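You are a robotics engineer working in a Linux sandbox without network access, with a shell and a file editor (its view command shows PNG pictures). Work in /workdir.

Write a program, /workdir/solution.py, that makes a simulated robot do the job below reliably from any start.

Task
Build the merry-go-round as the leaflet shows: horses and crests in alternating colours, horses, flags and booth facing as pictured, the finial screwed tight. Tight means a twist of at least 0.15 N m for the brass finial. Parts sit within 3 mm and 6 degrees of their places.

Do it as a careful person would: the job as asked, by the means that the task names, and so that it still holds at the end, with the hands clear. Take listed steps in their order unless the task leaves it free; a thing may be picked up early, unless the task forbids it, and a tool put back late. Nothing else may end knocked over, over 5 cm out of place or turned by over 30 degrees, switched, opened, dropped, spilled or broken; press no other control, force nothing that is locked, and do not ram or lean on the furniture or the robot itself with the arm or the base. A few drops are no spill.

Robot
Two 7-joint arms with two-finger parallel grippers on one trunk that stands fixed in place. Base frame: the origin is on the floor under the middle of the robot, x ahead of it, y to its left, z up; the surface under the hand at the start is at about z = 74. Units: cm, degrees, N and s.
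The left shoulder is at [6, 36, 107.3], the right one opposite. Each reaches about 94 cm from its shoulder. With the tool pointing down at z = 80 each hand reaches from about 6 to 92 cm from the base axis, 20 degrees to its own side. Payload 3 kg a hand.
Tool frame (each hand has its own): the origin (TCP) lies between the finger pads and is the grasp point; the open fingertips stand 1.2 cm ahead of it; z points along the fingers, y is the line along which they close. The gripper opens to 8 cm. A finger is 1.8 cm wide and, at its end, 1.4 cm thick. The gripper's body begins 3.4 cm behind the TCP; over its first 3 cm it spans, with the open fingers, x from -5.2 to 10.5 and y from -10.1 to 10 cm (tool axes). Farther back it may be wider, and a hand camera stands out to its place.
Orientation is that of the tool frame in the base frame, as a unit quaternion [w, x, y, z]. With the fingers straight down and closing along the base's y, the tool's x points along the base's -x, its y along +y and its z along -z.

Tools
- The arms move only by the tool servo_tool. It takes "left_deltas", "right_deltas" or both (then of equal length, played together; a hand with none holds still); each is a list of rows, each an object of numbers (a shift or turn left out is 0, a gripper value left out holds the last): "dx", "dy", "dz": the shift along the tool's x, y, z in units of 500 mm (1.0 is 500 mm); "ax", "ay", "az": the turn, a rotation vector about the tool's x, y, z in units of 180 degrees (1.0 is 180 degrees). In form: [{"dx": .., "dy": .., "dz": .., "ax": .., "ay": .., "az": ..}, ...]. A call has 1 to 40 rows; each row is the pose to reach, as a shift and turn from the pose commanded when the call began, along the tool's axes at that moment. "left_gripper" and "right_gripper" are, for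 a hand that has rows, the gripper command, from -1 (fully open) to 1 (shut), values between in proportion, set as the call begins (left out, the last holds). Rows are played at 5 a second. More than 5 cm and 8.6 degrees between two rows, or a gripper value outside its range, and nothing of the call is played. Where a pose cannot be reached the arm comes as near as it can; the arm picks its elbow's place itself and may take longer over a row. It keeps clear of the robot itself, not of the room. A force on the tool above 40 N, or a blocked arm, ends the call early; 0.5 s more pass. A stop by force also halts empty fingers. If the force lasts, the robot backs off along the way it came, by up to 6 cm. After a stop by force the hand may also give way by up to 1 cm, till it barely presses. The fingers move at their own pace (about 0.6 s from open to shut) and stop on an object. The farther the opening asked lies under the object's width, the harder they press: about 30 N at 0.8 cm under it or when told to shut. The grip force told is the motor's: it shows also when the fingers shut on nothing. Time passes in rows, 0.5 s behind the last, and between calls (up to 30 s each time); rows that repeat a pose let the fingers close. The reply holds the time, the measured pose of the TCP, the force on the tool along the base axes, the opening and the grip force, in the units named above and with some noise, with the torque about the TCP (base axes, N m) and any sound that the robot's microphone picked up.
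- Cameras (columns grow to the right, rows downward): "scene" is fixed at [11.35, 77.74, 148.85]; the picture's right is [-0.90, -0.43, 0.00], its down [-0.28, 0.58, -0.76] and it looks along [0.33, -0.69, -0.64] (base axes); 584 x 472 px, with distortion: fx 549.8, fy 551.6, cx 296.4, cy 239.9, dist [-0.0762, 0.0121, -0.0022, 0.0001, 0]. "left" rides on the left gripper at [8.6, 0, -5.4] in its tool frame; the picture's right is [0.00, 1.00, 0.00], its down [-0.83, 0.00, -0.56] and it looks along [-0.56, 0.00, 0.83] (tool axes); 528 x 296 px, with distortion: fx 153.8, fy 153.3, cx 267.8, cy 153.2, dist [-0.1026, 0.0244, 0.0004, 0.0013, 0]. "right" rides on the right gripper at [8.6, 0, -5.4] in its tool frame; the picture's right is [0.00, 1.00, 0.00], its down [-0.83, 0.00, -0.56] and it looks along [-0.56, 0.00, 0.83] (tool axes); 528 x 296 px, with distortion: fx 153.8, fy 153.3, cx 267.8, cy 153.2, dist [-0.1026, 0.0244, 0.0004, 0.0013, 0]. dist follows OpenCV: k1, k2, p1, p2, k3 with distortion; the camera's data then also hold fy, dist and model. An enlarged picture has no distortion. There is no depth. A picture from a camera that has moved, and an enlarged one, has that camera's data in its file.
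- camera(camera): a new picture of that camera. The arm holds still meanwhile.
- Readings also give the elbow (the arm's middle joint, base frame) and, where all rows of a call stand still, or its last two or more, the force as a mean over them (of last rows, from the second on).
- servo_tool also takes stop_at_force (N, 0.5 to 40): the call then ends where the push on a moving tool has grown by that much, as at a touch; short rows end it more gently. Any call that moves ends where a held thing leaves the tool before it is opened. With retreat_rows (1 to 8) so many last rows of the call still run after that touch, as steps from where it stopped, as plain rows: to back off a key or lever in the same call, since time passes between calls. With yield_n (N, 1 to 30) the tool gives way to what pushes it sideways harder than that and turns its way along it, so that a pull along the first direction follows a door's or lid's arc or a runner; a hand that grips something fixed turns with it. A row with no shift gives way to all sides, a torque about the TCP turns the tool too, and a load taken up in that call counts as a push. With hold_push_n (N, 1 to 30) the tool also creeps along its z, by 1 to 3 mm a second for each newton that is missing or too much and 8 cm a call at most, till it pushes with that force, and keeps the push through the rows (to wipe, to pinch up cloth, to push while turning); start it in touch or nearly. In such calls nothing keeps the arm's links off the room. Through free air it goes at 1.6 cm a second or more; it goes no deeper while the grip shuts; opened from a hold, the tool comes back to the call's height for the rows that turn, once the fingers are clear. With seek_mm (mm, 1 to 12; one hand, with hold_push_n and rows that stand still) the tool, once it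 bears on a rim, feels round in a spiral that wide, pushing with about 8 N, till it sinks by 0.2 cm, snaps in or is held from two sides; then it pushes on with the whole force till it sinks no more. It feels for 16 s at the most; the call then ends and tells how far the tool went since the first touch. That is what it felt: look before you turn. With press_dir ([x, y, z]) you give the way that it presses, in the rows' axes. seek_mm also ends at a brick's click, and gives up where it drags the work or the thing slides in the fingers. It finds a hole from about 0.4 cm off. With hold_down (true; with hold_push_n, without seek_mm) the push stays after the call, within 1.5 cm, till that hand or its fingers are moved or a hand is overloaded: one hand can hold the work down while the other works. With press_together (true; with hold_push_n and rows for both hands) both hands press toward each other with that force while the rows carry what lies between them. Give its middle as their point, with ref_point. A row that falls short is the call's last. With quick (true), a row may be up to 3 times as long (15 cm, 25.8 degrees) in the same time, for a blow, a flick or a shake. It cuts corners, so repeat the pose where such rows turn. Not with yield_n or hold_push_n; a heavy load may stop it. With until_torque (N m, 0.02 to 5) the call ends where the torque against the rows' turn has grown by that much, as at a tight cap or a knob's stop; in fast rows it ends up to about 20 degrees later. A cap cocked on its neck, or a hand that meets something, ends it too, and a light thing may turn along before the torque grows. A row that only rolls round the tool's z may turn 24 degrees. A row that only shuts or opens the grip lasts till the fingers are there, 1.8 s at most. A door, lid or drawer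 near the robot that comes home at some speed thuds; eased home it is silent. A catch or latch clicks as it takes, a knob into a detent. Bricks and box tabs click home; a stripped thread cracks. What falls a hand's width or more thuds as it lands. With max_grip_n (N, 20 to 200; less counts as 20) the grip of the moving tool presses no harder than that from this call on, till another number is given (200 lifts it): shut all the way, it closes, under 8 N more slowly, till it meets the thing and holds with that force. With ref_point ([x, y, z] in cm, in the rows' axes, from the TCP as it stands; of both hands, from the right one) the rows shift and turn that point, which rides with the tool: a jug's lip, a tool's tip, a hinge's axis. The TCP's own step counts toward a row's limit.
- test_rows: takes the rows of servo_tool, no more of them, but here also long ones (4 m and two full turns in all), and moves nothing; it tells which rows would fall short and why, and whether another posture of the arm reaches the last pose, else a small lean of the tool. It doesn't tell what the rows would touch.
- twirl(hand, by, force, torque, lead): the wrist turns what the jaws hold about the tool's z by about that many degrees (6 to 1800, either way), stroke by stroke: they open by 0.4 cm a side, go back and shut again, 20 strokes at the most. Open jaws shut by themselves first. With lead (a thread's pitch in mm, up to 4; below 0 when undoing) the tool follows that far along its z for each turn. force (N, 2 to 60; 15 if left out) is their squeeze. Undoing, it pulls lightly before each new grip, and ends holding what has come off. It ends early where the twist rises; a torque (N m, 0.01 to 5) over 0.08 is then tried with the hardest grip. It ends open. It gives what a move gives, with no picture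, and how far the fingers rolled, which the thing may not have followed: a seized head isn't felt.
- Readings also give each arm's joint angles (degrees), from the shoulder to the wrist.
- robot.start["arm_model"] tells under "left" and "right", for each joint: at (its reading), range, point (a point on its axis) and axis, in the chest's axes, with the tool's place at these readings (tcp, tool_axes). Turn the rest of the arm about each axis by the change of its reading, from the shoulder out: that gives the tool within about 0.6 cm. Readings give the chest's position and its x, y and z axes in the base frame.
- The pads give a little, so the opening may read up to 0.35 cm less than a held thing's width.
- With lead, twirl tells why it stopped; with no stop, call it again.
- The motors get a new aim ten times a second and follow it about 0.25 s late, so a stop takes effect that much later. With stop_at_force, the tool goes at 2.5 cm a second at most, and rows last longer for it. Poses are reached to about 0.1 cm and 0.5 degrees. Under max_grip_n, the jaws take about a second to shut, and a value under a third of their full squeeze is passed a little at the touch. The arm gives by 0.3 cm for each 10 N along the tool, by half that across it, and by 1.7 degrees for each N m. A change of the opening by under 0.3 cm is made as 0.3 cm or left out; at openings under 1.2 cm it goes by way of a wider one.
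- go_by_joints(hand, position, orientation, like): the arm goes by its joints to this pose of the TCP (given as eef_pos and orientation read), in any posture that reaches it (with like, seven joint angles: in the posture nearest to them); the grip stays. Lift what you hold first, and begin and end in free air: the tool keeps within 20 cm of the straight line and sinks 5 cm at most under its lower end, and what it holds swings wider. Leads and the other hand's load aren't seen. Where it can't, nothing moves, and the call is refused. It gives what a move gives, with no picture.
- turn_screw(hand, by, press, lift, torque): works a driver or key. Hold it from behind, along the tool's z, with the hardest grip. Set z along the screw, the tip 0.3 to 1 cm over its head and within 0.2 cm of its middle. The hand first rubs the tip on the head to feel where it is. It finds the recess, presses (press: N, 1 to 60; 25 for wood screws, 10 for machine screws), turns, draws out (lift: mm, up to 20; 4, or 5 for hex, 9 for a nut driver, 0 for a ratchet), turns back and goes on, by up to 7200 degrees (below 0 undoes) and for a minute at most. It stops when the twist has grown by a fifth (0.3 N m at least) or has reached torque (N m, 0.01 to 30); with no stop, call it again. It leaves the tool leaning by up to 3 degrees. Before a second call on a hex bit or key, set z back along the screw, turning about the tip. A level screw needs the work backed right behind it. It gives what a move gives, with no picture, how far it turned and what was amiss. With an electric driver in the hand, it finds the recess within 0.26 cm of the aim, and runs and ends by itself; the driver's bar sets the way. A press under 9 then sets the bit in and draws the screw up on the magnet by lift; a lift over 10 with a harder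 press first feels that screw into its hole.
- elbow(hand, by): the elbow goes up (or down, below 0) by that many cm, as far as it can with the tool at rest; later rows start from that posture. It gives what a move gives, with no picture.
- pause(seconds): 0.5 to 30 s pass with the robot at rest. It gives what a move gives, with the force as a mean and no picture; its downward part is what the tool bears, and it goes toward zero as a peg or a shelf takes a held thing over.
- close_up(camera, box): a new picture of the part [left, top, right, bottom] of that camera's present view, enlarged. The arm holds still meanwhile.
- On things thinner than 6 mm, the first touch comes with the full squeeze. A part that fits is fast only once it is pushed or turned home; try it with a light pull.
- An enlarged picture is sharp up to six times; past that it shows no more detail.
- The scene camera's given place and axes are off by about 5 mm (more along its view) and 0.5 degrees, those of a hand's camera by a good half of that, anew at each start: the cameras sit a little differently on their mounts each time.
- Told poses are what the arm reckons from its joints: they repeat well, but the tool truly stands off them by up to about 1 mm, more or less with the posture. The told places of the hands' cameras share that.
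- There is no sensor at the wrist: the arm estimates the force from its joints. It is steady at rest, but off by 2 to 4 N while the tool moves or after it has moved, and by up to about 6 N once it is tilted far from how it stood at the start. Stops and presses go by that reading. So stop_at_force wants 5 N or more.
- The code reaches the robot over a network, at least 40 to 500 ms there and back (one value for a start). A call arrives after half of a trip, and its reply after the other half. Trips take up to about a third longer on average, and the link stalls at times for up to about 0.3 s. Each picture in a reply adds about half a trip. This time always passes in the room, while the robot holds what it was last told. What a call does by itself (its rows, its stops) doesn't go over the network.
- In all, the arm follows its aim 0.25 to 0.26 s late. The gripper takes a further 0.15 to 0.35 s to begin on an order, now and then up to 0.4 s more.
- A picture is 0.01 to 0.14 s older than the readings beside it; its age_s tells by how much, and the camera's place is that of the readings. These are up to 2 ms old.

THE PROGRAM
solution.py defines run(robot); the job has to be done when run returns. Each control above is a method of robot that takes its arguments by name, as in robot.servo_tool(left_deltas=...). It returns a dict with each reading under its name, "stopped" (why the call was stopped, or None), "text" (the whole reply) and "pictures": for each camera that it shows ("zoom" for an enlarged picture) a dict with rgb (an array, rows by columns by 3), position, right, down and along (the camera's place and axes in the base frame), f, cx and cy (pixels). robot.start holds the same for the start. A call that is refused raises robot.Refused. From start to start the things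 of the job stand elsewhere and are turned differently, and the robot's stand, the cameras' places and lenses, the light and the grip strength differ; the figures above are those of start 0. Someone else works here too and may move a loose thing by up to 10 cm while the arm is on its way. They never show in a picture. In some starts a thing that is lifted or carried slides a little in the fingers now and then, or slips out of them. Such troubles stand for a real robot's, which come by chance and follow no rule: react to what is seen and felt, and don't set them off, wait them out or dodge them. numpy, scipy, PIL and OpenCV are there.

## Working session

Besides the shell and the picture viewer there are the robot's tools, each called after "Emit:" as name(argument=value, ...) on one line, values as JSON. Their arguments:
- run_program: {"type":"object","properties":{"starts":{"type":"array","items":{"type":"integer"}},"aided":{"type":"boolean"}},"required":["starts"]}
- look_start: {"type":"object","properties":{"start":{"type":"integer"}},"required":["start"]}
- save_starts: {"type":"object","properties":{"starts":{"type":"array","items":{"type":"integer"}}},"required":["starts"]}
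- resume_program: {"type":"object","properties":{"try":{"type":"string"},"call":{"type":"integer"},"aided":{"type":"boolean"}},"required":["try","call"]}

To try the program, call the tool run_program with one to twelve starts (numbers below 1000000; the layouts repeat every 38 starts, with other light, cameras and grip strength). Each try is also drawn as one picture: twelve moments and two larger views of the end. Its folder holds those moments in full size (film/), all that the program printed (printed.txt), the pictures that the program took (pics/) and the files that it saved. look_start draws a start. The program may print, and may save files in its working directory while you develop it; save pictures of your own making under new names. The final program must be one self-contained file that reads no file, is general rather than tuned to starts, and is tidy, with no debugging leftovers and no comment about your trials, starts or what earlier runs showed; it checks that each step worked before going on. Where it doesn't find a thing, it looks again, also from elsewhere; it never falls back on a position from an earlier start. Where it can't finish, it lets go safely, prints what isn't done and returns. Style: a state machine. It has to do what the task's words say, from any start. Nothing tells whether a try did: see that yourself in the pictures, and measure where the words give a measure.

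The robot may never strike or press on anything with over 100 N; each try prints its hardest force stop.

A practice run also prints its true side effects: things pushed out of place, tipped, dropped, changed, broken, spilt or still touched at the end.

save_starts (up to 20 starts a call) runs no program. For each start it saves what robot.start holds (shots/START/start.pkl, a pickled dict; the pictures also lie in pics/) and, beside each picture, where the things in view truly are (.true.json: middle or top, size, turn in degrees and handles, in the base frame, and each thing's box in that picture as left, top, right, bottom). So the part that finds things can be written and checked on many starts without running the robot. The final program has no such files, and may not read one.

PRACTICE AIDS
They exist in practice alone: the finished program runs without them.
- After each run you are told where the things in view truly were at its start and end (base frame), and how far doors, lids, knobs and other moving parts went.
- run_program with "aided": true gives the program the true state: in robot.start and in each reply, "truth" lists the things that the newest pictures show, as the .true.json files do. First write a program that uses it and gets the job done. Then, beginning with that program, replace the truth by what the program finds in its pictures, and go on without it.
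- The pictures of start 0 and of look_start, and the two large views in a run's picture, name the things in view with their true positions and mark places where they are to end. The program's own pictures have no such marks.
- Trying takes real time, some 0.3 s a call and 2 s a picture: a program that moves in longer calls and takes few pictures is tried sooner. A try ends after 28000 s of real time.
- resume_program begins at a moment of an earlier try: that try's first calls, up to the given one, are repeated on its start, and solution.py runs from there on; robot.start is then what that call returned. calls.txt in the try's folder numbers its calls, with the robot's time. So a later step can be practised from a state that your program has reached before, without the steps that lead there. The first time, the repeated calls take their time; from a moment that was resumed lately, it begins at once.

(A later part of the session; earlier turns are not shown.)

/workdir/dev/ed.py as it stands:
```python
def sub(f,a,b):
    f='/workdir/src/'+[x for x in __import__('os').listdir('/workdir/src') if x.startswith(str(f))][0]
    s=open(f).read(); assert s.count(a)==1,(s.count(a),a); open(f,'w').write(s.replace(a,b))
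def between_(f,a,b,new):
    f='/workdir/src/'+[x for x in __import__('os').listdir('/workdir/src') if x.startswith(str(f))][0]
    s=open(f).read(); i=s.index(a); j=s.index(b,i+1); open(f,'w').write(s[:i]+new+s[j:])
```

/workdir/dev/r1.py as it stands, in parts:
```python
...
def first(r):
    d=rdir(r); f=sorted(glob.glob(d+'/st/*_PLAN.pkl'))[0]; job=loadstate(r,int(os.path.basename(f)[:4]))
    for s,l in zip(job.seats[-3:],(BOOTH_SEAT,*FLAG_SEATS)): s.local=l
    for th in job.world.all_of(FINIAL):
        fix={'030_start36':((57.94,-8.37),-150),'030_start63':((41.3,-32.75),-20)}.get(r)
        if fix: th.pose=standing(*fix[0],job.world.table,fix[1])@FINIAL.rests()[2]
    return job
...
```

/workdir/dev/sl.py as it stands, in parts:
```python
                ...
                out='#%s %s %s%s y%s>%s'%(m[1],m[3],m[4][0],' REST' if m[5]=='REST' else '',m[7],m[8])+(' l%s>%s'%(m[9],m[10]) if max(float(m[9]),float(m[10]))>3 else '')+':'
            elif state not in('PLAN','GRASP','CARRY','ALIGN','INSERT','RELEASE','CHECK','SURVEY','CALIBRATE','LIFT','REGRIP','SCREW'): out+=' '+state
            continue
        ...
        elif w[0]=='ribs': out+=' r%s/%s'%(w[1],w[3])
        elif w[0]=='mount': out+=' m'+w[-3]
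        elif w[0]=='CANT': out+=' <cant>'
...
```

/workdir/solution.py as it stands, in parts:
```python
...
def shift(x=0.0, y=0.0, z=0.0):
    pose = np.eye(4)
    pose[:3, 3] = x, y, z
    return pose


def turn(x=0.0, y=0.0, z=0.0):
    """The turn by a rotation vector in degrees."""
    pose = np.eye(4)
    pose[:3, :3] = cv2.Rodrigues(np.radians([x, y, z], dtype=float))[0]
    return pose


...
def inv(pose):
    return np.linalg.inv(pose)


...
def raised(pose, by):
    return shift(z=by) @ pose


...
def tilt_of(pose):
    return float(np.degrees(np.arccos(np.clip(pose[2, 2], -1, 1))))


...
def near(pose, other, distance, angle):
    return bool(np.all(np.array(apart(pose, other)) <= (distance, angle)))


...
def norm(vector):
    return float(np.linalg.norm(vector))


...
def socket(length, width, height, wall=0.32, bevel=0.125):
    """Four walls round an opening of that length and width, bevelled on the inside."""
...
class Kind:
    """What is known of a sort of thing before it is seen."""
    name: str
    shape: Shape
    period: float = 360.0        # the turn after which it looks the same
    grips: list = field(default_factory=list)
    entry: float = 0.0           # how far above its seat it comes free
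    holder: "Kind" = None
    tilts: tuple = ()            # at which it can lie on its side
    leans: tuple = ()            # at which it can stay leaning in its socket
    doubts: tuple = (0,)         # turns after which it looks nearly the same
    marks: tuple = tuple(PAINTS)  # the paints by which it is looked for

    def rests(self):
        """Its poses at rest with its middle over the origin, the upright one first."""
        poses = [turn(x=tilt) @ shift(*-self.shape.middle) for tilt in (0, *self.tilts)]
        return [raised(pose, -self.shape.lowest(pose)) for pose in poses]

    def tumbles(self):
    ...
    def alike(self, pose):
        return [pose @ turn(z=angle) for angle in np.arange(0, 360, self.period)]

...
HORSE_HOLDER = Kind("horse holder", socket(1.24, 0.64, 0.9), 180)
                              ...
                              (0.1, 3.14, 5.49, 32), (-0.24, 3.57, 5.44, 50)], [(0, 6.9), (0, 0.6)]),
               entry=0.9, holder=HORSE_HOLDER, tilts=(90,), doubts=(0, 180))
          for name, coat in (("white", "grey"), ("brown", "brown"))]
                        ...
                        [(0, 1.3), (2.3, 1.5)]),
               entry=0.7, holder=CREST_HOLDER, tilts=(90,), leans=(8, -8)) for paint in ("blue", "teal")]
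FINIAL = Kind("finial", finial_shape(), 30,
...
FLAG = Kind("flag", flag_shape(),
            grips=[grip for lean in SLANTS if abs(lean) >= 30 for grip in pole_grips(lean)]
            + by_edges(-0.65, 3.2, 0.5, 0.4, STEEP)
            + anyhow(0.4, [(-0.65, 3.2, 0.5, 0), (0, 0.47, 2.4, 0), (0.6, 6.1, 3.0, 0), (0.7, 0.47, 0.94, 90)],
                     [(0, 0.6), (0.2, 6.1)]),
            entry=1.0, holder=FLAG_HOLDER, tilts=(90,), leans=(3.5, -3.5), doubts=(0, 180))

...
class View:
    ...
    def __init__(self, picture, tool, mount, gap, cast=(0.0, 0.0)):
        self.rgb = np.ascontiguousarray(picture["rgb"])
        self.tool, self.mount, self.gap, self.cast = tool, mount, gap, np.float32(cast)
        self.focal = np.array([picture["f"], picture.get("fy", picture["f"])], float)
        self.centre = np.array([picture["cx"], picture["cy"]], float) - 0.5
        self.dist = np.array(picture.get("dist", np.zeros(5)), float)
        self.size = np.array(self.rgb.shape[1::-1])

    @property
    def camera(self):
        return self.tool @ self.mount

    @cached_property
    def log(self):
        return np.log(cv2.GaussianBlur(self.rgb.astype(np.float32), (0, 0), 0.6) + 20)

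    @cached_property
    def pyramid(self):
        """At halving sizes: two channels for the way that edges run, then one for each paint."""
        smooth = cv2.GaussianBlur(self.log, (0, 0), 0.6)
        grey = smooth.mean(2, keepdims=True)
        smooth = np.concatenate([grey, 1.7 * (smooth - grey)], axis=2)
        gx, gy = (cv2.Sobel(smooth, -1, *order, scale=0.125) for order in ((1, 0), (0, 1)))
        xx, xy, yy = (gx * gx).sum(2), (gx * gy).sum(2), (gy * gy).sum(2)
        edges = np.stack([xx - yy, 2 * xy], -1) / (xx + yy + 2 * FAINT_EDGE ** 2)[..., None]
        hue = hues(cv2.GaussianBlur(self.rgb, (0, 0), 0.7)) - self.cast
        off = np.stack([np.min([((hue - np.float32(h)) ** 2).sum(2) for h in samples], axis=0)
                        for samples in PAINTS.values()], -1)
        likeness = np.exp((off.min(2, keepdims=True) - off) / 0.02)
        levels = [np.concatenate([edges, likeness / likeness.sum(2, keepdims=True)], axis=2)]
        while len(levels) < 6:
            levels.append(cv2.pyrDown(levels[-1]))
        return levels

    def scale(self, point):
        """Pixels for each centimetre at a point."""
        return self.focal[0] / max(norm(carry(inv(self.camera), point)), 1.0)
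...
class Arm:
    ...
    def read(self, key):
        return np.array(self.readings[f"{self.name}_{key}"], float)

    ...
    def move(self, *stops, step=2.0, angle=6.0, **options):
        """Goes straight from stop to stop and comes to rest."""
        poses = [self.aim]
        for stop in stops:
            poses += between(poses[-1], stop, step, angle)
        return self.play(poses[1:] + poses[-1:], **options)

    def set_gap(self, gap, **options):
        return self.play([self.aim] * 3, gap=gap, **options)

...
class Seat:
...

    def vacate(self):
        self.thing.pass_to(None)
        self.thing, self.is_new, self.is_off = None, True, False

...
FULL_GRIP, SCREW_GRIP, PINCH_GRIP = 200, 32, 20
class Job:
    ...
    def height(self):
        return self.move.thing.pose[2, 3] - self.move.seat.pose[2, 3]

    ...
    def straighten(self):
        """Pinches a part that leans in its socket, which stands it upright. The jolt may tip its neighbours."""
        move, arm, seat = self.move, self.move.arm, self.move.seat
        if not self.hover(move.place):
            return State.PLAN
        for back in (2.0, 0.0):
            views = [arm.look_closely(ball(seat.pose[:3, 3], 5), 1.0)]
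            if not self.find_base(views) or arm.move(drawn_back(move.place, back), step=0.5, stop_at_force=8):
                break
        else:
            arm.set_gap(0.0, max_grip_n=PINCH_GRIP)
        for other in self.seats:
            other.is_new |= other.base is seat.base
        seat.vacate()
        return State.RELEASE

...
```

```bash
cd /workdir/dev; python - <<'E'
from ed import *
sub(15,'''    leans: tuple = ()            # at which it can stay leaning in its socket
''','''    play: tuple = None           # the turn about x and y by which it can lean in its socket
''')
sub(15,'leans=(8, -8))','play=(8, 0))')
sub(15,'leans=(3.5, -3.5), doubts','play=(4.5, 0), doubts')
sub(15,'holder=HORSE_HOLDER, tilts=(90,), doubts','holder=HORSE_HOLDER, tilts=(90,), play=(0, 5.5), doubts')
between_(50,'''    @property
    def stances(self):''','''    def vacate(self):''','''    @property
    def stances(self):
        """The ways in which a part may come to stand here, the right one first."""
        leans = np.outer((1, -1), self.kind.play) if self.kind.holder else ()
        return [self.pose, self.pose @ turn(z=180),
                *(self.pose @ shift(z=0.35) @ turn(*lean) @ shift(z=-0.3) for lean in leans)]

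    @property
    def is_askew(self):
        """Whether the part leans or rides high in its socket. A flag cannot lean far in its own."""
        if not (self.thing and self.kind.holder):
            return False
        off = inv(self.pose) @ self.thing.pose
        return norm(off[:3, 3]) > 0.27 or tilt_of(off) > (6 if self.kind is FLAG else 3.5)

    def holds(self, pose, distance=0.25, angle=4.5):
        """Whether a part at this pose is in the seat. In a socket it may still be askew."""
        bounds = (0.45, 12) if self.kind.holder else (distance, angle)
        return any(near(other, self.pose, *bounds) for other in self.kind.alike(pose))

''')
sub(60,'''            arm.set_gap(0.0, max_grip_n=PINCH_GRIP)
''','''            arm.set_gap(0.0, max_grip_n=PINCH_GRIP)
            if self.height() > 0.2:
                arm.move(raised(arm.aim, 0.05 - self.height()), step=0.15, stop_at_force=8)
''')
sub(60,'''        """Pinches a part that leans in its socket, which stands it upright. The jolt may tip its neighbours."""''','''        """Pinches a part that is askew in its socket, which stands it upright. The jolt may tip its neighbours."""''')
s=open('sl.py').read()
s=s.replace("        elif w[0]=='mount'","        elif w[0]=='PINCH': out+='(%s%s)'%(w[1],w[2][0])\n        elif w[0]=='mount'").replace("'REGRIP','SCREW'): out+=' '+state","'REGRIP','SCREW'): out+=' '+state.replace('STRAIGHTEN','P')")
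open('sl.py','w').write(s)
E
cd ..; cat src/*.py dev/tail.py > solution.py; python -c "import solution"; rm -f log.txt; echo "{'limit':4200}" > dev/cfg.txt;  rm -rf dev/src_034; cp -r src dev/src_034; grep -h "^ *#.*Tz" runs/031_start49/log.txt | awk '/SCR/' | head -1; awk '/^SCREW/{s=1} /^(REGRIP|RELEASE)/{s=0} s&&/Tz|ribs/' runs/031_start49/log.txt | sed -E 's/.*(Tz [^ ]+).*(gf [^ ]+).*/\1 \2/' | tr '\n' ';'; echo;  awk '/^SCREW/{s=1} /^(REGRIP|RELEASE)/{s=0} s&&/Tz|ribs/' runs/031_start51/log.txt | sed -E 's/.*(Tz [^ ]+).*(gf [^ ]+).*/\1/' | tr '\n' ';'; (while true; do free -m | awk 'NR==2{print $3}' >> /tmp/mem.txt; sleep 20; done > /dev/null 2>&1 &)
```

```text
Tz -0.07 gf 21.9;Tz -0.09 gf 21.8;Tz -0.29 gf 21.6;Tz 0.02 gf 21.4;Tz -0.12 gf 22.1;Tz -0.19 gf 21.8;Tz -0.16 gf 22.1;Tz -0.03 gf 22.0;Tz -0.07 gf 21.8;Tz -0.08 gf 21.8;Tz -0.04 gf 22.3;Tz -0.01 gf 21.9;Tz -0.08 gf 22.7;Tz -0.07 gf 21.8;Tz -0.05 gf 21.6;Tz -0.06 gf 22.0;Tz -0.08 gf 22.0;  ribs 0.0 height 0.18;Tz -0.23 gf 22.1;Tz 0.05 gf 22.5;Tz 0.14 gf 22.2;  ribs 0.0 height 0.14;Tz -0.08 gf 22.0;Tz -0.04 gf 21.8;Tz 0.08 gf 21.6;  ribs 3.5 height 0.08;Tz 0.10 gf 22.5;Tz -0.01 gf 21.8;Tz -0.06 gf 21.2;  ribs 4.0 height 0.08;Tz -0.20 gf 21.7;
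Tz 0.03;Tz 0.07;Tz 0.05;Tz 0.00;Tz 0.08;Tz 0.01;Tz 0.01;Tz 0.03;Tz 0.01;Tz 0.13;Tz 0.03;Tz 0.08;Tz -0.03;Tz 0.03;Tz -0.04;Tz 0.04;Tz 0.09;  ribs 0.0 height 0.08;Tz -0.01;Tz 0.07;Tz 0.20;  ribs 0.0 height 0.01;Tz 0.09;Tz 0.09;Tz 0.06;  ribs 4.0 height -0.02;Tz 0.18;Tz 0.18;Tz 0.13;  ribs 4.0 height -0.01;Tz -0.03;
```

Emit:
run_program(starts=[39,80,45,88,95,82,100,111,139,87,41,38])

```text
start 39: the program ran to its end; ended at 1388 s after 729 calls; force stops 0; side effects: none; picture: runs/034_start39/film.png
truly, at the start (base frame, cm): fairground plinth middle [63.9, -2.1, 76.9], turned -93.0 degrees; round platform middle [72.3, 34.4, 75.8], turned 74.0 degrees; carousel horse middle [58.2, 37.4, 78.6], turned -90.0 degrees; carousel horse middle [53.0, 30.4, 78.6], turned -90.0 degrees; carousel horse middle [75.2, 18.5, 78.6], turned -90.0 degrees; carousel horse middle [53.0, 37.4, 78.6], turned -90.0 degrees; carousel horse middle [70.6, 18.5, 78.6], turned -90.0 degrees; carousel horse middle [66.0, 18.5, 78.6], turned -90.0 degrees; centre column middle [54.9, -28.7, 80.3], turned -87.0 degrees; upper deck middle [73.0, -36.9, 75.5], turned 151.0 degrees; painted crest middle [52.5, -20.2, 76.3], turned -87.0 degrees; painted crest middle [57.1, -20.0, 76.3], turned -87.0 degrees; painted crest middle [66.3, -19.5, 76.3], turned -87.0 degrees; painted crest middle [61.7, -19.7, 76.3], turned -87.0 degrees; painted crest middle [70.9, -19.2, 76.3], turned -87.0 degrees; painted crest middle [75.4, -19.0, 76.3], turned -87.0 degrees
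truly, at the end (base frame, cm): fairground plinth middle [63.9, -2.1, 76.9], turned -93.0 degrees; round platform middle [65.6, -2.2, 77.3], turned 88.0 degrees; carousel horse middle [60.2, -2.0, 80.7], turned -92.0 degrees; carousel horse middle [62.8, -6.8, 80.7], turned -32.0 degrees; carousel horse middle [68.5, 2.4, 80.7], turned 148.0 degrees; carousel horse middle [63.0, 2.6, 80.7], turned -152.0 degrees; carousel horse middle [68.2, -6.9, 80.7], turned 27.0 degrees; carousel horse middle [71.0, -2.3, 80.7], turned 87.0 degrees; centre column middle [65.6, -2.2, 84.0], turned -95.0 degrees; upper deck middle [65.6, -2.2, 85.6], turned 147.0 degrees; painted crest middle [58.8, -1.8, 86.9], turned -93.0 degrees; painted crest middle [61.9, -7.9, 86.9], turned -33.0 degrees; painted crest middle [68.7, -8.2, 86.9], turned -153.0 degrees; painted crest middle [72.4, -2.5, 86.9], turned -93.0 degrees; painted crest middle [69.3, 3.5, 86.9], turned 147.0 degrees; painted crest middle [62.5, 3.8, 86.9], turned -153.0 degrees
The merry-go-round is built and its finial is tight.
seated 20 attempts 11111111111111213222 pinches 00000000000000000000 calls 729 real 1426 cpu 154 MB 305

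start 80: the program ran to its end; ended at 2253 s after 1167 calls; force stops 0; side effects: mg booth on the floor; picture: runs/034_start80/film.png
truly, at the start (base frame, cm): fairground plinth middle [65.0, -9.4, 76.9], turned -97.0 degrees; round platform middle [73.5, 29.9, 75.8], turned -52.0 degrees; carousel horse middle [58.2, 32.4, 78.6], turned -90.0 degrees; carousel horse middle [53.0, 25.4, 78.6], turned -90.0 degrees; carousel horse middle [75.2, 13.5, 78.6], turned -90.0 degrees; carousel horse middle [53.0, 32.4, 78.6], turned -90.0 degrees; carousel horse middle [70.6, 13.5, 78.6], turned -90.0 degrees; carousel horse middle [66.0, 13.5, 78.6], turned -90.0 degrees; centre column middle [49.4, -39.8, 80.3], turned -69.0 degrees; upper deck middle [68.0, -46.3, 75.5], turned -90.0 degrees; painted crest middle [51.1, -31.3, 76.3], turned -90.0 degrees; painted crest middle [55.7, -31.3, 76.3], turned -90.0 degrees; painted crest middle [64.9, -31.3, 76.3], turned -90.0 degrees; painted crest middle [60.3, -31.3, 76.3], turned -90.0 degrees; painted crest middle [69.5, -31.3, 76.3], turned -90.0 degrees; painted crest middle [74.1, -31.3, 76.3], turned -90.0 degrees
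truly, at the end (base frame, cm): fairground plinth middle [59.8, -7.0, 76.9], turned -98.0 degrees; round platform middle [61.5, -7.2, 77.3], turned -39.0 degrees; carousel horse middle [64.9, -3.0, 80.7], turned 142.0 degrees; carousel horse middle [58.2, -11.5, 80.7], turned -39.0 degrees; carousel horse middle [63.6, -12.2, 80.7], turned 21.0 degrees; carousel horse middle [59.5, -2.2, 80.7], turned -158.0 degrees; carousel horse middle [56.2, -6.5, 80.7], turned -99.0 degrees; carousel horse middle [66.9, -8.0, 80.7], turned 81.0 degrees; centre column middle [61.5, -7.3, 84.0], turned -100.0 degrees; upper deck middle [61.5, -7.2, 85.6], turned -100.0 degrees; painted crest middle [54.8, -6.0, 86.9], turned -100.0 degrees; painted crest middle [57.1, -12.4, 86.9], turned -40.0 degrees; painted crest middle [63.8, -13.6, 86.9], turned -160.0 degrees; painted crest middle [68.2, -8.5, 86.9], turned 80.0 degrees; painted crest middle [65.9, -2.0, 86.9], turned -40.0 degrees; painted crest middle [59.2, -0.9, 86.9], turned -160.0 degrees
Not done: booth, flag, flag
seated 17 attempts 211111111111111121000 pinches 00000000000000000000 calls 1167 real 2789 cpu 838 MB 298

start 45: the program ran to its end; ended at 1255 s after 720 calls; force stops 0; side effects: none; picture: runs/034_start45/film.png
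truly, at the start (base frame, cm): fairground plinth middle [59.2, 1.6, 76.9], turned -77.0 degrees; round platform middle [71.9, 43.0, 75.8], turned 87.0 degrees; carousel horse middle [53.7, 43.4, 78.6], turned -93.0 degrees; carousel horse middle [48.1, 36.7, 78.6], turned -93.0 degrees; carousel horse middle [69.5, 23.4, 78.6], turned -93.0 degrees; carousel horse middle [48.5, 43.7, 78.6], turned -93.0 degrees; carousel horse middle [64.9, 23.7, 78.6], turned -93.0 degrees; carousel horse middle [60.4, 24.0, 78.6], turned -93.0 degrees; centre column middle [54.2, -22.9, 80.3], turned 179.0 degrees; upper deck middle [70.1, -32.8, 75.5], turned 147.0 degrees; painted crest middle [44.2, -15.6, 76.3], turned -88.0 degrees; painted crest middle [48.8, -15.4, 76.3], turned -88.0 degrees; painted crest middle [58.0, -15.0, 76.3], turned -88.0 degrees; painted crest middle [53.4, -15.2, 76.3], turned -88.0 degrees; painted crest middle [62.6, -14.9, 76.3], turned -88.0 degrees; painted crest middle [67.2, -14.7, 76.3], turned -88.0 degrees
truly, at the end (base frame, cm): fairground plinth middle [59.2, 1.6, 76.9], turned -78.0 degrees; round platform middle [60.9, 2.0, 77.3], turned 102.0 degrees; carousel horse middle [62.4, 7.2, 80.7], turned 162.0 degrees; carousel horse middle [59.3, -3.2, 80.7], turned -18.0 degrees; carousel horse middle [64.5, -2.0, 80.7], turned 42.0 degrees; carousel horse middle [57.2, 5.9, 80.7], turned -138.0 degrees; carousel horse middle [55.6, 0.8, 80.7], turned -78.0 degrees; carousel horse middle [66.1, 3.2, 80.7], turned 102.0 degrees; centre column middle [60.9, 2.0, 84.0], turned -140.0 degrees; upper deck middle [60.8, 1.9, 85.6], turned 160.0 degrees; painted crest middle [54.2, 0.7, 86.9], turned -79.0 degrees; painted crest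 middle [58.6, -4.5, 86.9], turned 160.0 degrees; painted crest middle [65.2, -3.2, 86.9], turned -140.0 degrees; painted crest middle [67.5, 3.2, 86.9], turned -80.0 degrees; painted crest middle [63.1, 8.4, 86.9], turned 160.0 degrees; painted crest middle [56.4, 7.1, 86.9], turned -138.0 degrees
The merry-go-round is built and its finial is tight.
seated 20 attempts 11111111111111112111 pinches 00000000010101100000 calls 720 real 1316 cpu 140 MB 305

start 88: the program ran to its end; ended at 1402 s after 730 calls; force stops 0; side effects: none; picture: runs/034_start88/film.png
truly, at the start (base frame, cm): fairground plinth middle [59.7, -4.6, 76.9], turned 87.0 degrees; round platform middle [63.8, 41.6, 75.8], turned 42.0 degrees; carousel horse middle [51.6, 38.1, 78.6], turned -87.0 degrees; carousel horse middle [46.9, 30.8, 78.6], turned -87.0 degrees; carousel horse middle [69.8, 20.2, 78.6], turned -87.0 degrees; carousel horse middle [46.5, 37.8, 78.6], turned -87.0 degrees; carousel horse middle [65.2, 19.9, 78.6], turned -87.0 degrees; carousel horse middle [60.6, 19.7, 78.6], turned -87.0 degrees; centre column middle [54.7, -29.7, 80.3], turned -2.0 degrees; upper deck middle [66.9, -37.7, 75.5], turned 92.0 degrees; painted crest middle [46.8, -21.3, 76.3], turned -87.0 degrees; painted crest middle [51.3, -21.1, 76.3], turned -87.0 degrees; painted crest middle [60.5, -20.6, 76.3], turned -87.0 degrees; painted crest middle [55.9, -20.8, 76.3], turned -87.0 degrees; painted crest middle [65.1, -20.4, 76.3], turned -87.0 degrees; painted crest middle [69.7, -20.2, 76.3], turned -87.0 degrees
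truly, at the end (base frame, cm): fairground plinth middle [59.7, -2.6, 76.9], turned -90.0 degrees; round platform middle [61.4, -2.6, 77.3], turned 28.0 degrees; carousel horse middle [64.0, -7.3, 80.7], turned 28.0 degrees; carousel horse middle [58.6, -7.2, 80.7], turned -32.0 degrees; carousel horse middle [64.2, 2.0, 80.7], turned 148.0 degrees; carousel horse middle [58.8, 2.1, 80.7], turned -152.0 degrees; carousel horse middle [56.0, -2.5, 80.7], turned -91.0 degrees; carousel horse middle [66.8, -2.7, 80.7], turned 88.0 degrees; centre column middle [61.4, -2.6, 84.0], turned 29.0 degrees; upper deck middle [61.4, -2.6, 85.6], turned 88.0 degrees; painted crest middle [54.6, -2.3, 86.9], turned -92.0 degrees; painted crest middle [57.8, -8.4, 86.9], turned 148.0 degrees; painted crest middle [64.6, -8.5, 86.9], turned -152.0 degrees; painted crest middle [68.2, -2.8, 86.9], turned -92.0 degrees; painted crest middle [65.0, 3.2, 86.9], turned 148.0 degrees; painted crest middle [58.2, 3.4, 86.9], turned -152.0 degrees
The merry-go-round is built and its finial is tight.
seated 20 attempts 21111111111111111111 pinches 00000000011120000000 calls 730 real 1476 cpu 163 MB 298

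start 95: the program ran to its end; ended at 1601 s after 733 calls; force stops 0; side effects: none; picture: runs/034_start95/film.png
truly, at the start (base frame, cm): fairground plinth middle [65.6, -3.4, 76.9], turned 3.0 degrees; round platform middle [71.1, 36.4, 75.8], turned -80.0 degrees; carousel horse middle [56.4, 40.3, 78.6], turned -86.0 degrees; carousel horse middle [51.7, 32.9, 78.6], turned -86.0 degrees; carousel horse middle [74.8, 22.6, 78.6], turned -86.0 degrees; carousel horse middle [51.2, 39.9, 78.6], turned -86.0 degrees; carousel horse middle [70.2, 22.3, 78.6], turned -86.0 degrees; carousel horse middle [65.6, 21.9, 78.6], turned -86.0 degrees; centre column middle [49.9, -34.3, 80.3], turned 154.0 degrees; upper deck middle [72.2, -42.1, 75.5], turned 112.0 degrees; painted crest middle [49.8, -26.3, 76.3], turned -83.0 degrees; painted crest middle [54.4, -25.7, 76.3], turned -83.0 degrees; painted crest middle [63.5, -24.6, 76.3], turned -83.0 degrees; painted crest middle [58.9, -25.2, 76.3], turned -83.0 degrees; painted crest middle [68.1, -24.0, 76.3], turned -83.0 degrees; painted crest middle [72.6, -23.5, 76.3], turned -83.0 degrees
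truly, at the end (base frame, cm): fairground plinth middle [61.6, -1.5, 76.9], turned -91.0 degrees; round platform middle [63.3, -1.5, 77.3], turned -90.0 degrees; carousel horse middle [65.9, 3.2, 80.7], turned 150.0 degrees; carousel horse middle [60.7, -6.2, 80.7], turned -30.0 degrees; carousel horse middle [66.1, -6.2, 80.7], turned 30.0 degrees; carousel horse middle [60.5, 3.1, 80.7], turned -150.0 degrees; carousel horse middle [57.9, -1.7, 80.7], turned -91.0 degrees; carousel horse middle [68.7, -1.4, 80.7], turned 90.0 degrees; centre column middle [63.3, -1.5, 84.0], turned 148.0 degrees; upper deck middle [63.3, -1.5, 85.6], turned 87.0 degrees; painted crest middle [56.5, -1.2, 86.9], turned -93.0 degrees; painted crest middle [59.6, -7.2, 86.9], turned 148.0 degrees; painted crest middle [66.4, -7.6, 86.9], turned -153.0 degrees; painted crest middle [70.1, -1.8, 86.9], turned -93.0 degrees; painted crest middle [66.9, 4.2, 86.9], turned -33.0 degrees; painted crest middle [60.1, 4.5, 86.9], turned -153.0 degrees
The merry-go-round is built and its finial is tight.
seated 20 attempts 21111111111111112111 pinches 00000000001110000000 calls 733 real 1551 cpu 152 MB 297

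start 82: the program ran to its end; ended at 1371 s after 836 calls; force stops 0; side effects: none; picture: runs/034_start82/film.png
truly, at the start (base frame, cm): fairground plinth middle [58.3, -1.0, 76.9], turned -164.0 degrees; round platform middle [69.3, 45.2, 75.8], turned -62.0 degrees; carousel horse middle [52.4, 44.2, 78.6], turned -93.0 degrees; carousel horse middle [46.8, 37.5, 78.6], turned -93.0 degrees; carousel horse middle [68.3, 24.4, 78.6], turned -93.0 degrees; carousel horse middle [47.2, 44.5, 78.6], turned -93.0 degrees; carousel horse middle [63.7, 24.6, 78.6], turned -93.0 degrees; carousel horse middle [59.2, 24.9, 78.6], turned -93.0 degrees; centre column middle [45.0, -31.9, 80.3], turned 115.0 degrees; upper deck middle [70.8, -39.7, 75.5], turned -96.0 degrees; painted crest middle [47.1, -22.3, 76.3], turned -91.0 degrees; painted crest middle [51.7, -22.4, 76.3], turned -91.0 degrees; painted crest middle [60.9, -22.6, 76.3], turned -91.0 degrees; painted crest middle [56.3, -22.5, 76.3], turned -91.0 degrees; painted crest middle [65.5, -22.7, 76.3], turned -91.0 degrees; painted crest middle [70.1, -22.8, 76.3], turned -91.0 degrees
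truly, at the end (base frame, cm): fairground plinth middle [58.3, -1.0, 76.9], turned -91.0 degrees; round platform middle [60.1, -1.0, 77.3], turned -90.0 degrees; carousel horse middle [62.7, 3.7, 80.7], turned 150.0 degrees; carousel horse middle [57.4, -5.7, 80.7], turned -30.0 degrees; carousel horse middle [62.8, -5.6, 80.7], turned 30.0 degrees; carousel horse middle [57.4, 3.6, 80.7], turned -150.0 degrees; carousel horse middle [54.7, -1.1, 80.7], turned -90.0 degrees; centre column middle [60.0, -1.0, 84.0], turned 88.0 degrees; upper deck middle [60.0, -1.0, 85.6], turned -92.0 degrees; painted crest middle [53.2, -0.7, 86.9], turned -92.0 degrees; painted crest middle [56.5, -6.7, 86.9], turned 148.0 degrees; painted crest middle [63.3, -6.9, 86.9], turned -152.0 degrees; painted crest middle [66.8, -1.2, 86.9], turned -92.0 degrees; painted crest middle [63.6, 4.8, 86.9], turned 148.0 degrees; painted crest middle [56.8, 5.0, 86.9], turned -152.0 degrees; striped roof middle [60.0, -1.0, 87.0], turned -62.0 degrees
The merry-go-round is built and its finial is tight.
seated 20 attempts 21111211111111125111 pinches 00000000000000100000 calls 836 real 1457 cpu 162 MB 301

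start 100: the program ran to its end; ended at 1462 s after 778 calls; force stops 0; side effects: none; picture: runs/034_start100/film.png
truly, at the start (base frame, cm): fairground plinth middle [63.4, -4.8, 76.9], turned 119.0 degrees; round platform middle [71.9, 37.5, 75.8], turned -78.0 degrees; carousel horse middle [57.9, 37.5, 78.6], turned -96.0 degrees; carousel horse middle [52.1, 31.1, 78.6], turned -96.0 degrees; carousel horse middle [72.9, 16.8, 78.6], turned -96.0 degrees; carousel horse middle [52.8, 38.0, 78.6], turned -96.0 degrees; carousel horse middle [68.3, 17.3, 78.6], turned -96.0 degrees; carousel horse middle [63.8, 17.8, 78.6], turned -96.0 degrees; centre column middle [57.1, -34.9, 80.3], turned 13.0 degrees; upper deck middle [73.8, -40.6, 75.5], turned 141.0 degrees; painted crest middle [52.5, -23.2, 76.3], turned -90.0 degrees; painted crest middle [57.1, -23.2, 76.3], turned -90.0 degrees; painted crest middle [66.3, -23.2, 76.3], turned -90.0 degrees; painted crest middle [61.7, -23.2, 76.3], turned -90.0 degrees; painted crest middle [70.9, -23.2, 76.3], turned -90.0 degrees; painted crest middle [75.5, -23.2, 76.3], turned -90.0 degrees
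truly, at the end (base frame, cm): fairground plinth middle [61.5, -2.9, 76.9], turned -90.0 degrees; round platform middle [63.2, -2.8, 77.3], turned -90.0 degrees; carousel horse middle [65.9, 1.9, 80.7], turned 150.0 degrees; carousel horse middle [68.6, -2.8, 80.7], turned 89.0 degrees; carousel horse middle [65.9, -7.5, 80.7], turned 29.0 degrees; carousel horse middle [60.5, 1.8, 80.7], turned -150.0 degrees; carousel horse middle [57.8, -2.9, 80.7], turned -90.0 degrees; carousel horse middle [60.5, -7.5, 80.7], turned -30.0 degrees; centre column middle [63.2, -2.9, 84.0], turned 28.0 degrees; upper deck middle [63.2, -2.9, 85.6], turned 148.0 degrees; painted crest middle [56.4, -2.6, 86.9], turned -92.0 degrees; painted crest middle [59.6, -8.6, 86.9], turned 148.0 degrees; painted crest middle [66.4, -8.8, 86.9], turned -152.0 degrees; painted crest middle [69.9, -3.1, 86.9], turned -92.0 degrees; painted crest middle [66.7, 2.9, 86.9], turned 148.0 degrees; painted crest middle [60.0, 3.1, 86.9], turned -152.0 degrees
The merry-go-round is built and its finial is tight.
seated 20 attempts 31111112111111112111 pinches 00000000000010000000 calls 778 real 1699 cpu 322 MB 305

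start 111: the program ran to its end; ended at 2025 s after 1221 calls; force stops 0; side effects: none; picture: runs/034_start111/film.png
truly, at the start (base frame, cm): fairground plinth middle [47.2, -6.6, 76.9], turned -108.0 degrees; round platform middle [57.6, 35.1, 75.8], turned -157.0 degrees; carousel horse middle [39.3, 34.5, 78.6], turned -90.0 degrees; carousel horse middle [34.2, 27.5, 78.6], turned -90.0 degrees; carousel horse middle [56.4, 15.5, 78.6], turned -90.0 degrees; carousel horse middle [34.1, 34.5, 78.6], turned -90.0 degrees; carousel horse middle [51.8, 15.5, 78.6], turned -90.0 degrees; carousel horse middle [47.2, 15.5, 78.6], turned -90.0 degrees; centre column middle [45.9, -39.8, 80.3], turned -94.0 degrees; upper deck middle [62.1, -43.3, 75.5], turned -31.0 degrees; painted crest middle [34.5, -27.0, 76.3], turned -84.0 degrees; painted crest middle [39.0, -26.5, 76.3], turned -84.0 degrees; painted crest middle [48.2, -25.6, 76.3], turned -84.0 degrees; painted crest middle [43.6, -26.1, 76.3], turned -84.0 degrees; painted crest middle [52.8, -25.1, 76.3], turned -84.0 degrees; painted crest middle [57.3, -24.6, 76.3], turned -84.0 degrees
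truly, at the end (base frame, cm): fairground plinth middle [50.6, -1.9, 76.9], turned -90.0 degrees; round platform middle [52.2, -2.0, 77.3], turned -150.0 degrees; carousel horse middle [54.9, 2.7, 80.7], turned 150.0 degrees; carousel horse middle [57.6, -2.0, 80.7], turned 90.0 degrees; carousel horse middle [55.0, -6.6, 80.7], turned 30.0 degrees; carousel horse middle [49.5, 2.7, 80.7], turned -150.0 degrees; carousel horse middle [46.9, -2.0, 80.7], turned -90.0 degrees; carousel horse middle [49.6, -6.7, 80.7], turned -30.0 degrees; centre column middle [52.3, -2.0, 84.0], turned -92.0 degrees; upper deck middle [52.3, -2.0, 85.6], turned -33.0 degrees; painted crest middle [55.9, 3.7, 86.9], turned -33.0 degrees; painted crest middle [48.6, -7.7, 86.9], turned 147.0 degrees; painted crest middle [45.5, -1.6, 86.9], turned 87.0 degrees; painted crest middle [59.0, -2.3, 86.9], turned 87.0 degrees; painted crest middle [55.4, -8.0, 86.9], turned 27.0 degrees; painted crest middle [49.2, 4.1, 86.9], turned 27.0 degrees
The merry-go-round is built and its finial is tight.
seated 20 attempts 31111111111111111c21 pinches 00000000000000000000 calls 1221 real 2578 cpu 492 MB 306

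start 139: the program ran to its end; ended at 1520 s after 839 calls; force stops 0; side effects: none; picture: runs/034_start139/film.png
truly, at the start (base frame, cm): fairground plinth middle [61.8, 7.4, 76.9], turned 5.0 degrees; round platform middle [70.0, 48.9, 75.8], turned -115.0 degrees; carousel horse middle [53.3, 48.0, 78.6], turned -97.0 degrees; carousel horse middle [47.3, 41.6, 78.6], turned -97.0 degrees; carousel horse middle [68.0, 27.2, 78.6], turned -97.0 degrees; carousel horse middle [48.1, 48.6, 78.6], turned -97.0 degrees; carousel horse middle [63.4, 27.7, 78.6], turned -97.0 degrees; carousel horse middle [58.8, 28.2, 78.6], turned -97.0 degrees; centre column middle [54.3, -18.9, 80.3], turned -108.0 degrees; upper deck middle [69.7, -26.7, 75.5], turned 24.0 degrees; painted crest middle [47.0, -11.8, 76.3], turned -86.0 degrees; painted crest middle [51.6, -11.5, 76.3], turned -86.0 degrees; painted crest middle [60.7, -10.9, 76.3], turned -86.0 degrees; painted crest middle [56.1, -11.2, 76.3], turned -86.0 degrees; painted crest middle [65.3, -10.6, 76.3], turned -86.0 degrees; painted crest middle [69.9, -10.3, 76.3], turned -86.0 degrees
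truly, at the end (base frame, cm): fairground plinth middle [57.8, 7.4, 76.9], turned -90.0 degrees; round platform middle [59.5, 7.4, 77.3], turned -90.0 degrees; carousel horse middle [62.1, 12.1, 80.7], turned 149.0 degrees; carousel horse middle [56.8, 2.7, 80.7], turned -30.0 degrees; carousel horse middle [62.2, 2.7, 80.7], turned 30.0 degrees; carousel horse middle [56.7, 12.1, 80.7], turned -151.0 degrees; carousel horse middle [54.1, 7.4, 80.7], turned -90.0 degrees; carousel horse middle [64.8, 7.4, 80.7], turned 89.0 degrees; centre column middle [59.5, 7.4, 84.0], turned -92.0 degrees; upper deck middle [59.5, 7.4, 85.6], turned 29.0 degrees; painted crest middle [52.7, 7.5, 86.9], turned -91.0 degrees; painted crest middle [56.0, 1.6, 86.9], turned 148.0 degrees; painted crest middle [62.8, 1.4, 86.9], turned -151.0 degrees; painted crest middle [66.3, 7.3, 86.9], turned -91.0 degrees; painted crest middle [63.0, 13.2, 86.9], turned 149.0 degrees; painted crest middle [56.2, 13.4, 86.9], turned -151.0 degrees
The merry-go-round is built and its finial is tight.
seated 20 attempts 21111111111111117111 pinches 00000000001000000000 calls 839 real 1545 cpu 178 MB 306

start 87: the program ran to its end; ended at 1361 s after 786 calls; force stops 0; side effects: none; picture: runs/034_start87/film.png
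truly, at the start (base frame, cm): fairground plinth middle [68.0, -1.7, 76.9], turned -86.0 degrees; round platform middle [71.7, 35.8, 75.8], turned 6.0 degrees; carousel horse middle [58.9, 38.1, 78.6], turned -92.0 degrees; carousel horse middle [53.4, 31.2, 78.6], turned -92.0 degrees; carousel horse middle [75.2, 18.5, 78.6], turned -92.0 degrees; carousel horse middle [53.7, 38.2, 78.6], turned -92.0 degrees; carousel horse middle [70.6, 18.7, 78.6], turned -92.0 degrees; carousel horse middle [66.0, 18.8, 78.6], turned -92.0 degrees; centre column middle [57.8, -34.7, 80.3], turned -63.0 degrees; upper deck middle [73.0, -39.7, 75.5], turned -4.0 degrees; painted crest middle [52.6, -26.0, 76.3], turned -87.0 degrees; painted crest middle [57.2, -25.7, 76.3], turned -87.0 degrees; painted crest middle [66.4, -25.2, 76.3], turned -87.0 degrees; painted crest middle [61.8, -25.5, 76.3], turned -87.0 degrees; painted crest middle [71.0, -25.0, 76.3], turned -87.0 degrees; painted crest middle [75.6, -24.7, 76.3], turned -87.0 degrees
truly, at the end (base frame, cm): fairground plinth middle [62.1, -1.7, 76.9], turned -90.0 degrees; round platform middle [63.8, -1.7, 77.3], turned 31.0 degrees; carousel horse middle [58.4, -1.9, 80.7], turned -89.0 degrees; carousel horse middle [61.3, -6.4, 80.7], turned -29.0 degrees; carousel horse middle [66.3, 3.1, 80.7], turned 151.0 degrees; carousel horse middle [61.0, 2.9, 80.7], turned -149.0 degrees; carousel horse middle [66.7, -6.3, 80.7], turned 31.0 degrees; carousel horse middle [69.2, -1.5, 80.7], turned 91.0 degrees; centre column middle [63.8, -1.7, 84.0], turned -92.0 degrees; upper deck middle [63.8, -1.7, 85.6], turned -32.0 degrees; painted crest middle [57.0, -1.4, 86.9], turned -92.0 degrees; painted crest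 middle [60.1, -7.4, 86.9], turned 148.0 degrees; painted crest middle [67.0, -7.7, 86.9], turned -152.0 degrees; painted crest middle [70.6, -2.0, 86.9], turned -92.0 degrees; painted crest middle [67.4, 4.1, 86.9], turned 148.0 degrees; painted crest middle [60.6, 4.3, 86.9], turned -152.0 degrees
The merry-go-round is built and its finial is tight.
seated 20 attempts 21111111111111113111 pinches 00000100001131100000 calls 786 real 1550 cpu 188 MB 301

start 41: the program ran to its end; ended at 1387 s after 716 calls; force stops 0; side effects: none; picture: runs/034_start41/film.png
truly, at the start (base frame, cm): fairground plinth middle [55.0, 1.7, 76.9], turned -90.0 degrees; round platform middle [65.2, 46.7, 75.8], turned -141.0 degrees; carousel horse middle [48.9, 42.7, 78.6], turned -91.0 degrees; carousel horse middle [43.6, 35.8, 78.6], turned -91.0 degrees; carousel horse middle [65.6, 23.4, 78.6], turned -91.0 degrees; carousel horse middle [43.7, 42.8, 78.6], turned -91.0 degrees; carousel horse middle [61.0, 23.5, 78.6], turned -91.0 degrees; carousel horse middle [56.4, 23.6, 78.6], turned -91.0 degrees; centre column middle [42.0, -23.8, 80.3], turned -121.0 degrees; upper deck middle [64.7, -33.1, 75.5], turned 36.0 degrees; painted crest middle [40.7, -16.3, 76.3], turned -87.0 degrees; painted crest middle [45.3, -16.1, 76.3], turned -87.0 degrees; painted crest middle [54.5, -15.6, 76.3], turned -87.0 degrees; painted crest middle [49.9, -15.8, 76.3], turned -87.0 degrees; painted crest middle [59.1, -15.4, 76.3], turned -87.0 degrees; painted crest middle [63.7, -15.1, 76.3], turned -87.0 degrees
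truly, at the end (base frame, cm): fairground plinth middle [55.0, 1.7, 76.9], turned -90.0 degrees; round platform middle [56.7, 1.7, 77.3], turned 151.0 degrees; carousel horse middle [59.3, 6.5, 80.7], turned 151.0 degrees; carousel horse middle [54.2, -3.1, 80.7], turned -29.0 degrees; carousel horse middle [59.6, -2.8, 80.7], turned 31.0 degrees; carousel horse middle [53.9, 6.3, 80.7], turned -149.0 degrees; carousel horse middle [51.4, 1.5, 80.7], turned -89.0 degrees; carousel horse middle [62.1, 1.9, 80.7], turned 90.0 degrees; centre column middle [56.8, 1.7, 84.0], turned -152.0 degrees; upper deck middle [56.7, 1.7, 85.6], turned 25.0 degrees; painted crest middle [50.0, 2.3, 86.9], turned -95.0 degrees; painted crest middle [52.9, -3.9, 86.9], turned 145.0 degrees; painted crest middle [60.6, 7.3, 86.9], turned 145.0 degrees; painted crest middle [63.5, 1.2, 86.9], turned -95.0 degrees; painted crest middle [59.6, -4.4, 86.9], turned -155.0 degrees; painted crest middle [53.8, 7.9, 86.9], turned -155.0 degrees
The merry-go-round is built and its finial is tight.
seated 20 attempts 11111111111111213111 pinches 00000000000000000000 calls 716 real 1548 cpu 204 MB 298

start 38: the program ran to its end; ended at 1333 s after 647 calls; force stops 0; side effects: none; picture: runs/034_start38/film.png
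truly, at the start (base frame, cm): fairground plinth middle [48.8, -7.7, 76.9], turned 79.0 degrees; round platform middle [58.3, 34.3, 75.8], turned 33.0 degrees; carousel horse middle [43.2, 32.4, 78.6], turned -90.0 degrees; carousel horse middle [38.0, 25.4, 78.6], turned -90.0 degrees; carousel horse middle [60.2, 13.4, 78.6], turned -90.0 degrees; carousel horse middle [38.0, 32.4, 78.6], turned -90.0 degrees; carousel horse middle [55.6, 13.4, 78.6], turned -90.0 degrees; carousel horse middle [51.0, 13.4, 78.6], turned -90.0 degrees; centre column middle [40.2, -35.5, 80.3], turned 8.0 degrees; upper deck middle [57.2, -43.5, 75.5], turned 117.0 degrees; painted crest middle [34.0, -26.3, 76.3], turned -87.0 degrees; painted crest middle [38.6, -26.0, 76.3], turned -87.0 degrees; painted crest middle [47.8, -25.5, 76.3], turned -87.0 degrees; painted crest middle [43.2, -25.7, 76.3], turned -87.0 degrees; painted crest middle [52.4, -25.2, 76.3], turned -87.0 degrees; painted crest middle [57.0, -24.9, 76.3], turned -87.0 degrees
truly, at the end (base frame, cm): fairground plinth middle [48.8, -7.8, 76.9], turned -91.0 degrees; round platform middle [50.5, -7.8, 77.3], turned 30.0 degrees; carousel horse middle [53.1, -3.1, 80.7], turned 151.0 degrees; carousel horse middle [55.9, -7.7, 80.7], turned 91.0 degrees; carousel horse middle [53.3, -12.4, 80.7], turned 30.0 degrees; carousel horse middle [47.7, -3.2, 80.7], turned -150.0 degrees; carousel horse middle [45.1, -8.0, 80.7], turned -90.0 degrees; carousel horse middle [47.9, -12.5, 80.7], turned -30.0 degrees; centre column middle [50.5, -7.8, 84.0], turned 28.0 degrees; upper deck middle [50.5, -7.8, 85.6], turned 87.0 degrees; painted crest middle [54.1, -2.1, 86.9], turned -33.0 degrees; painted crest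 middle [57.2, -8.1, 86.9], turned -92.0 degrees; painted crest middle [43.7, -7.5, 86.9], turned -92.0 degrees; painted crest middle [46.8, -13.5, 86.9], turned 148.0 degrees; painted crest middle [53.6, -13.8, 86.9], turned -152.0 degrees; painted crest middle [47.3, -1.8, 86.9], turned -153.0 degrees
Not done: flag, flag
seated 18 attempts 211111121111111111f0 pinches 00000000000000000000 calls 647 real 1529 cpu 217 MB 303
```

```bash
cd /workdir; ls; wc -l src/*.py; ls runs | tail -15; cat dev/an.sh
```

```text
data
dev
old
pics
runs
shots
solution.py
src
start0
    20 src/00_head.py
   230 src/10_geo.py
   257 src/15_parts.py
   311 src/20_fit.py
   239 src/30_arm.py
   326 src/40_world.py
   420 src/50_plan.py
   593 src/60_job.py
  2396 total
031_start75
032_start62
033_start69
034_start100
034_start111
034_start139
034_start38
034_start39
034_start41
034_start45
034_start80
034_start82
034_start87
034_start88
034_start95
#!/bin/bash
# anomalies only: an.sh RUN [width] [lines]
python /workdir/dev/sl.py $1 | grep -v ':$' | sed -E 's/( <cant>){2,}/ <cant>+/g; s/ <INS #[0-9]+ STOP[^>]*>//g; s/(white|brown|blue|teal|upper) //g' | grep -v ':$' | grep -v 'horse.*no route' | cut -c1-${2:-230} | head -${3:-40}
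```

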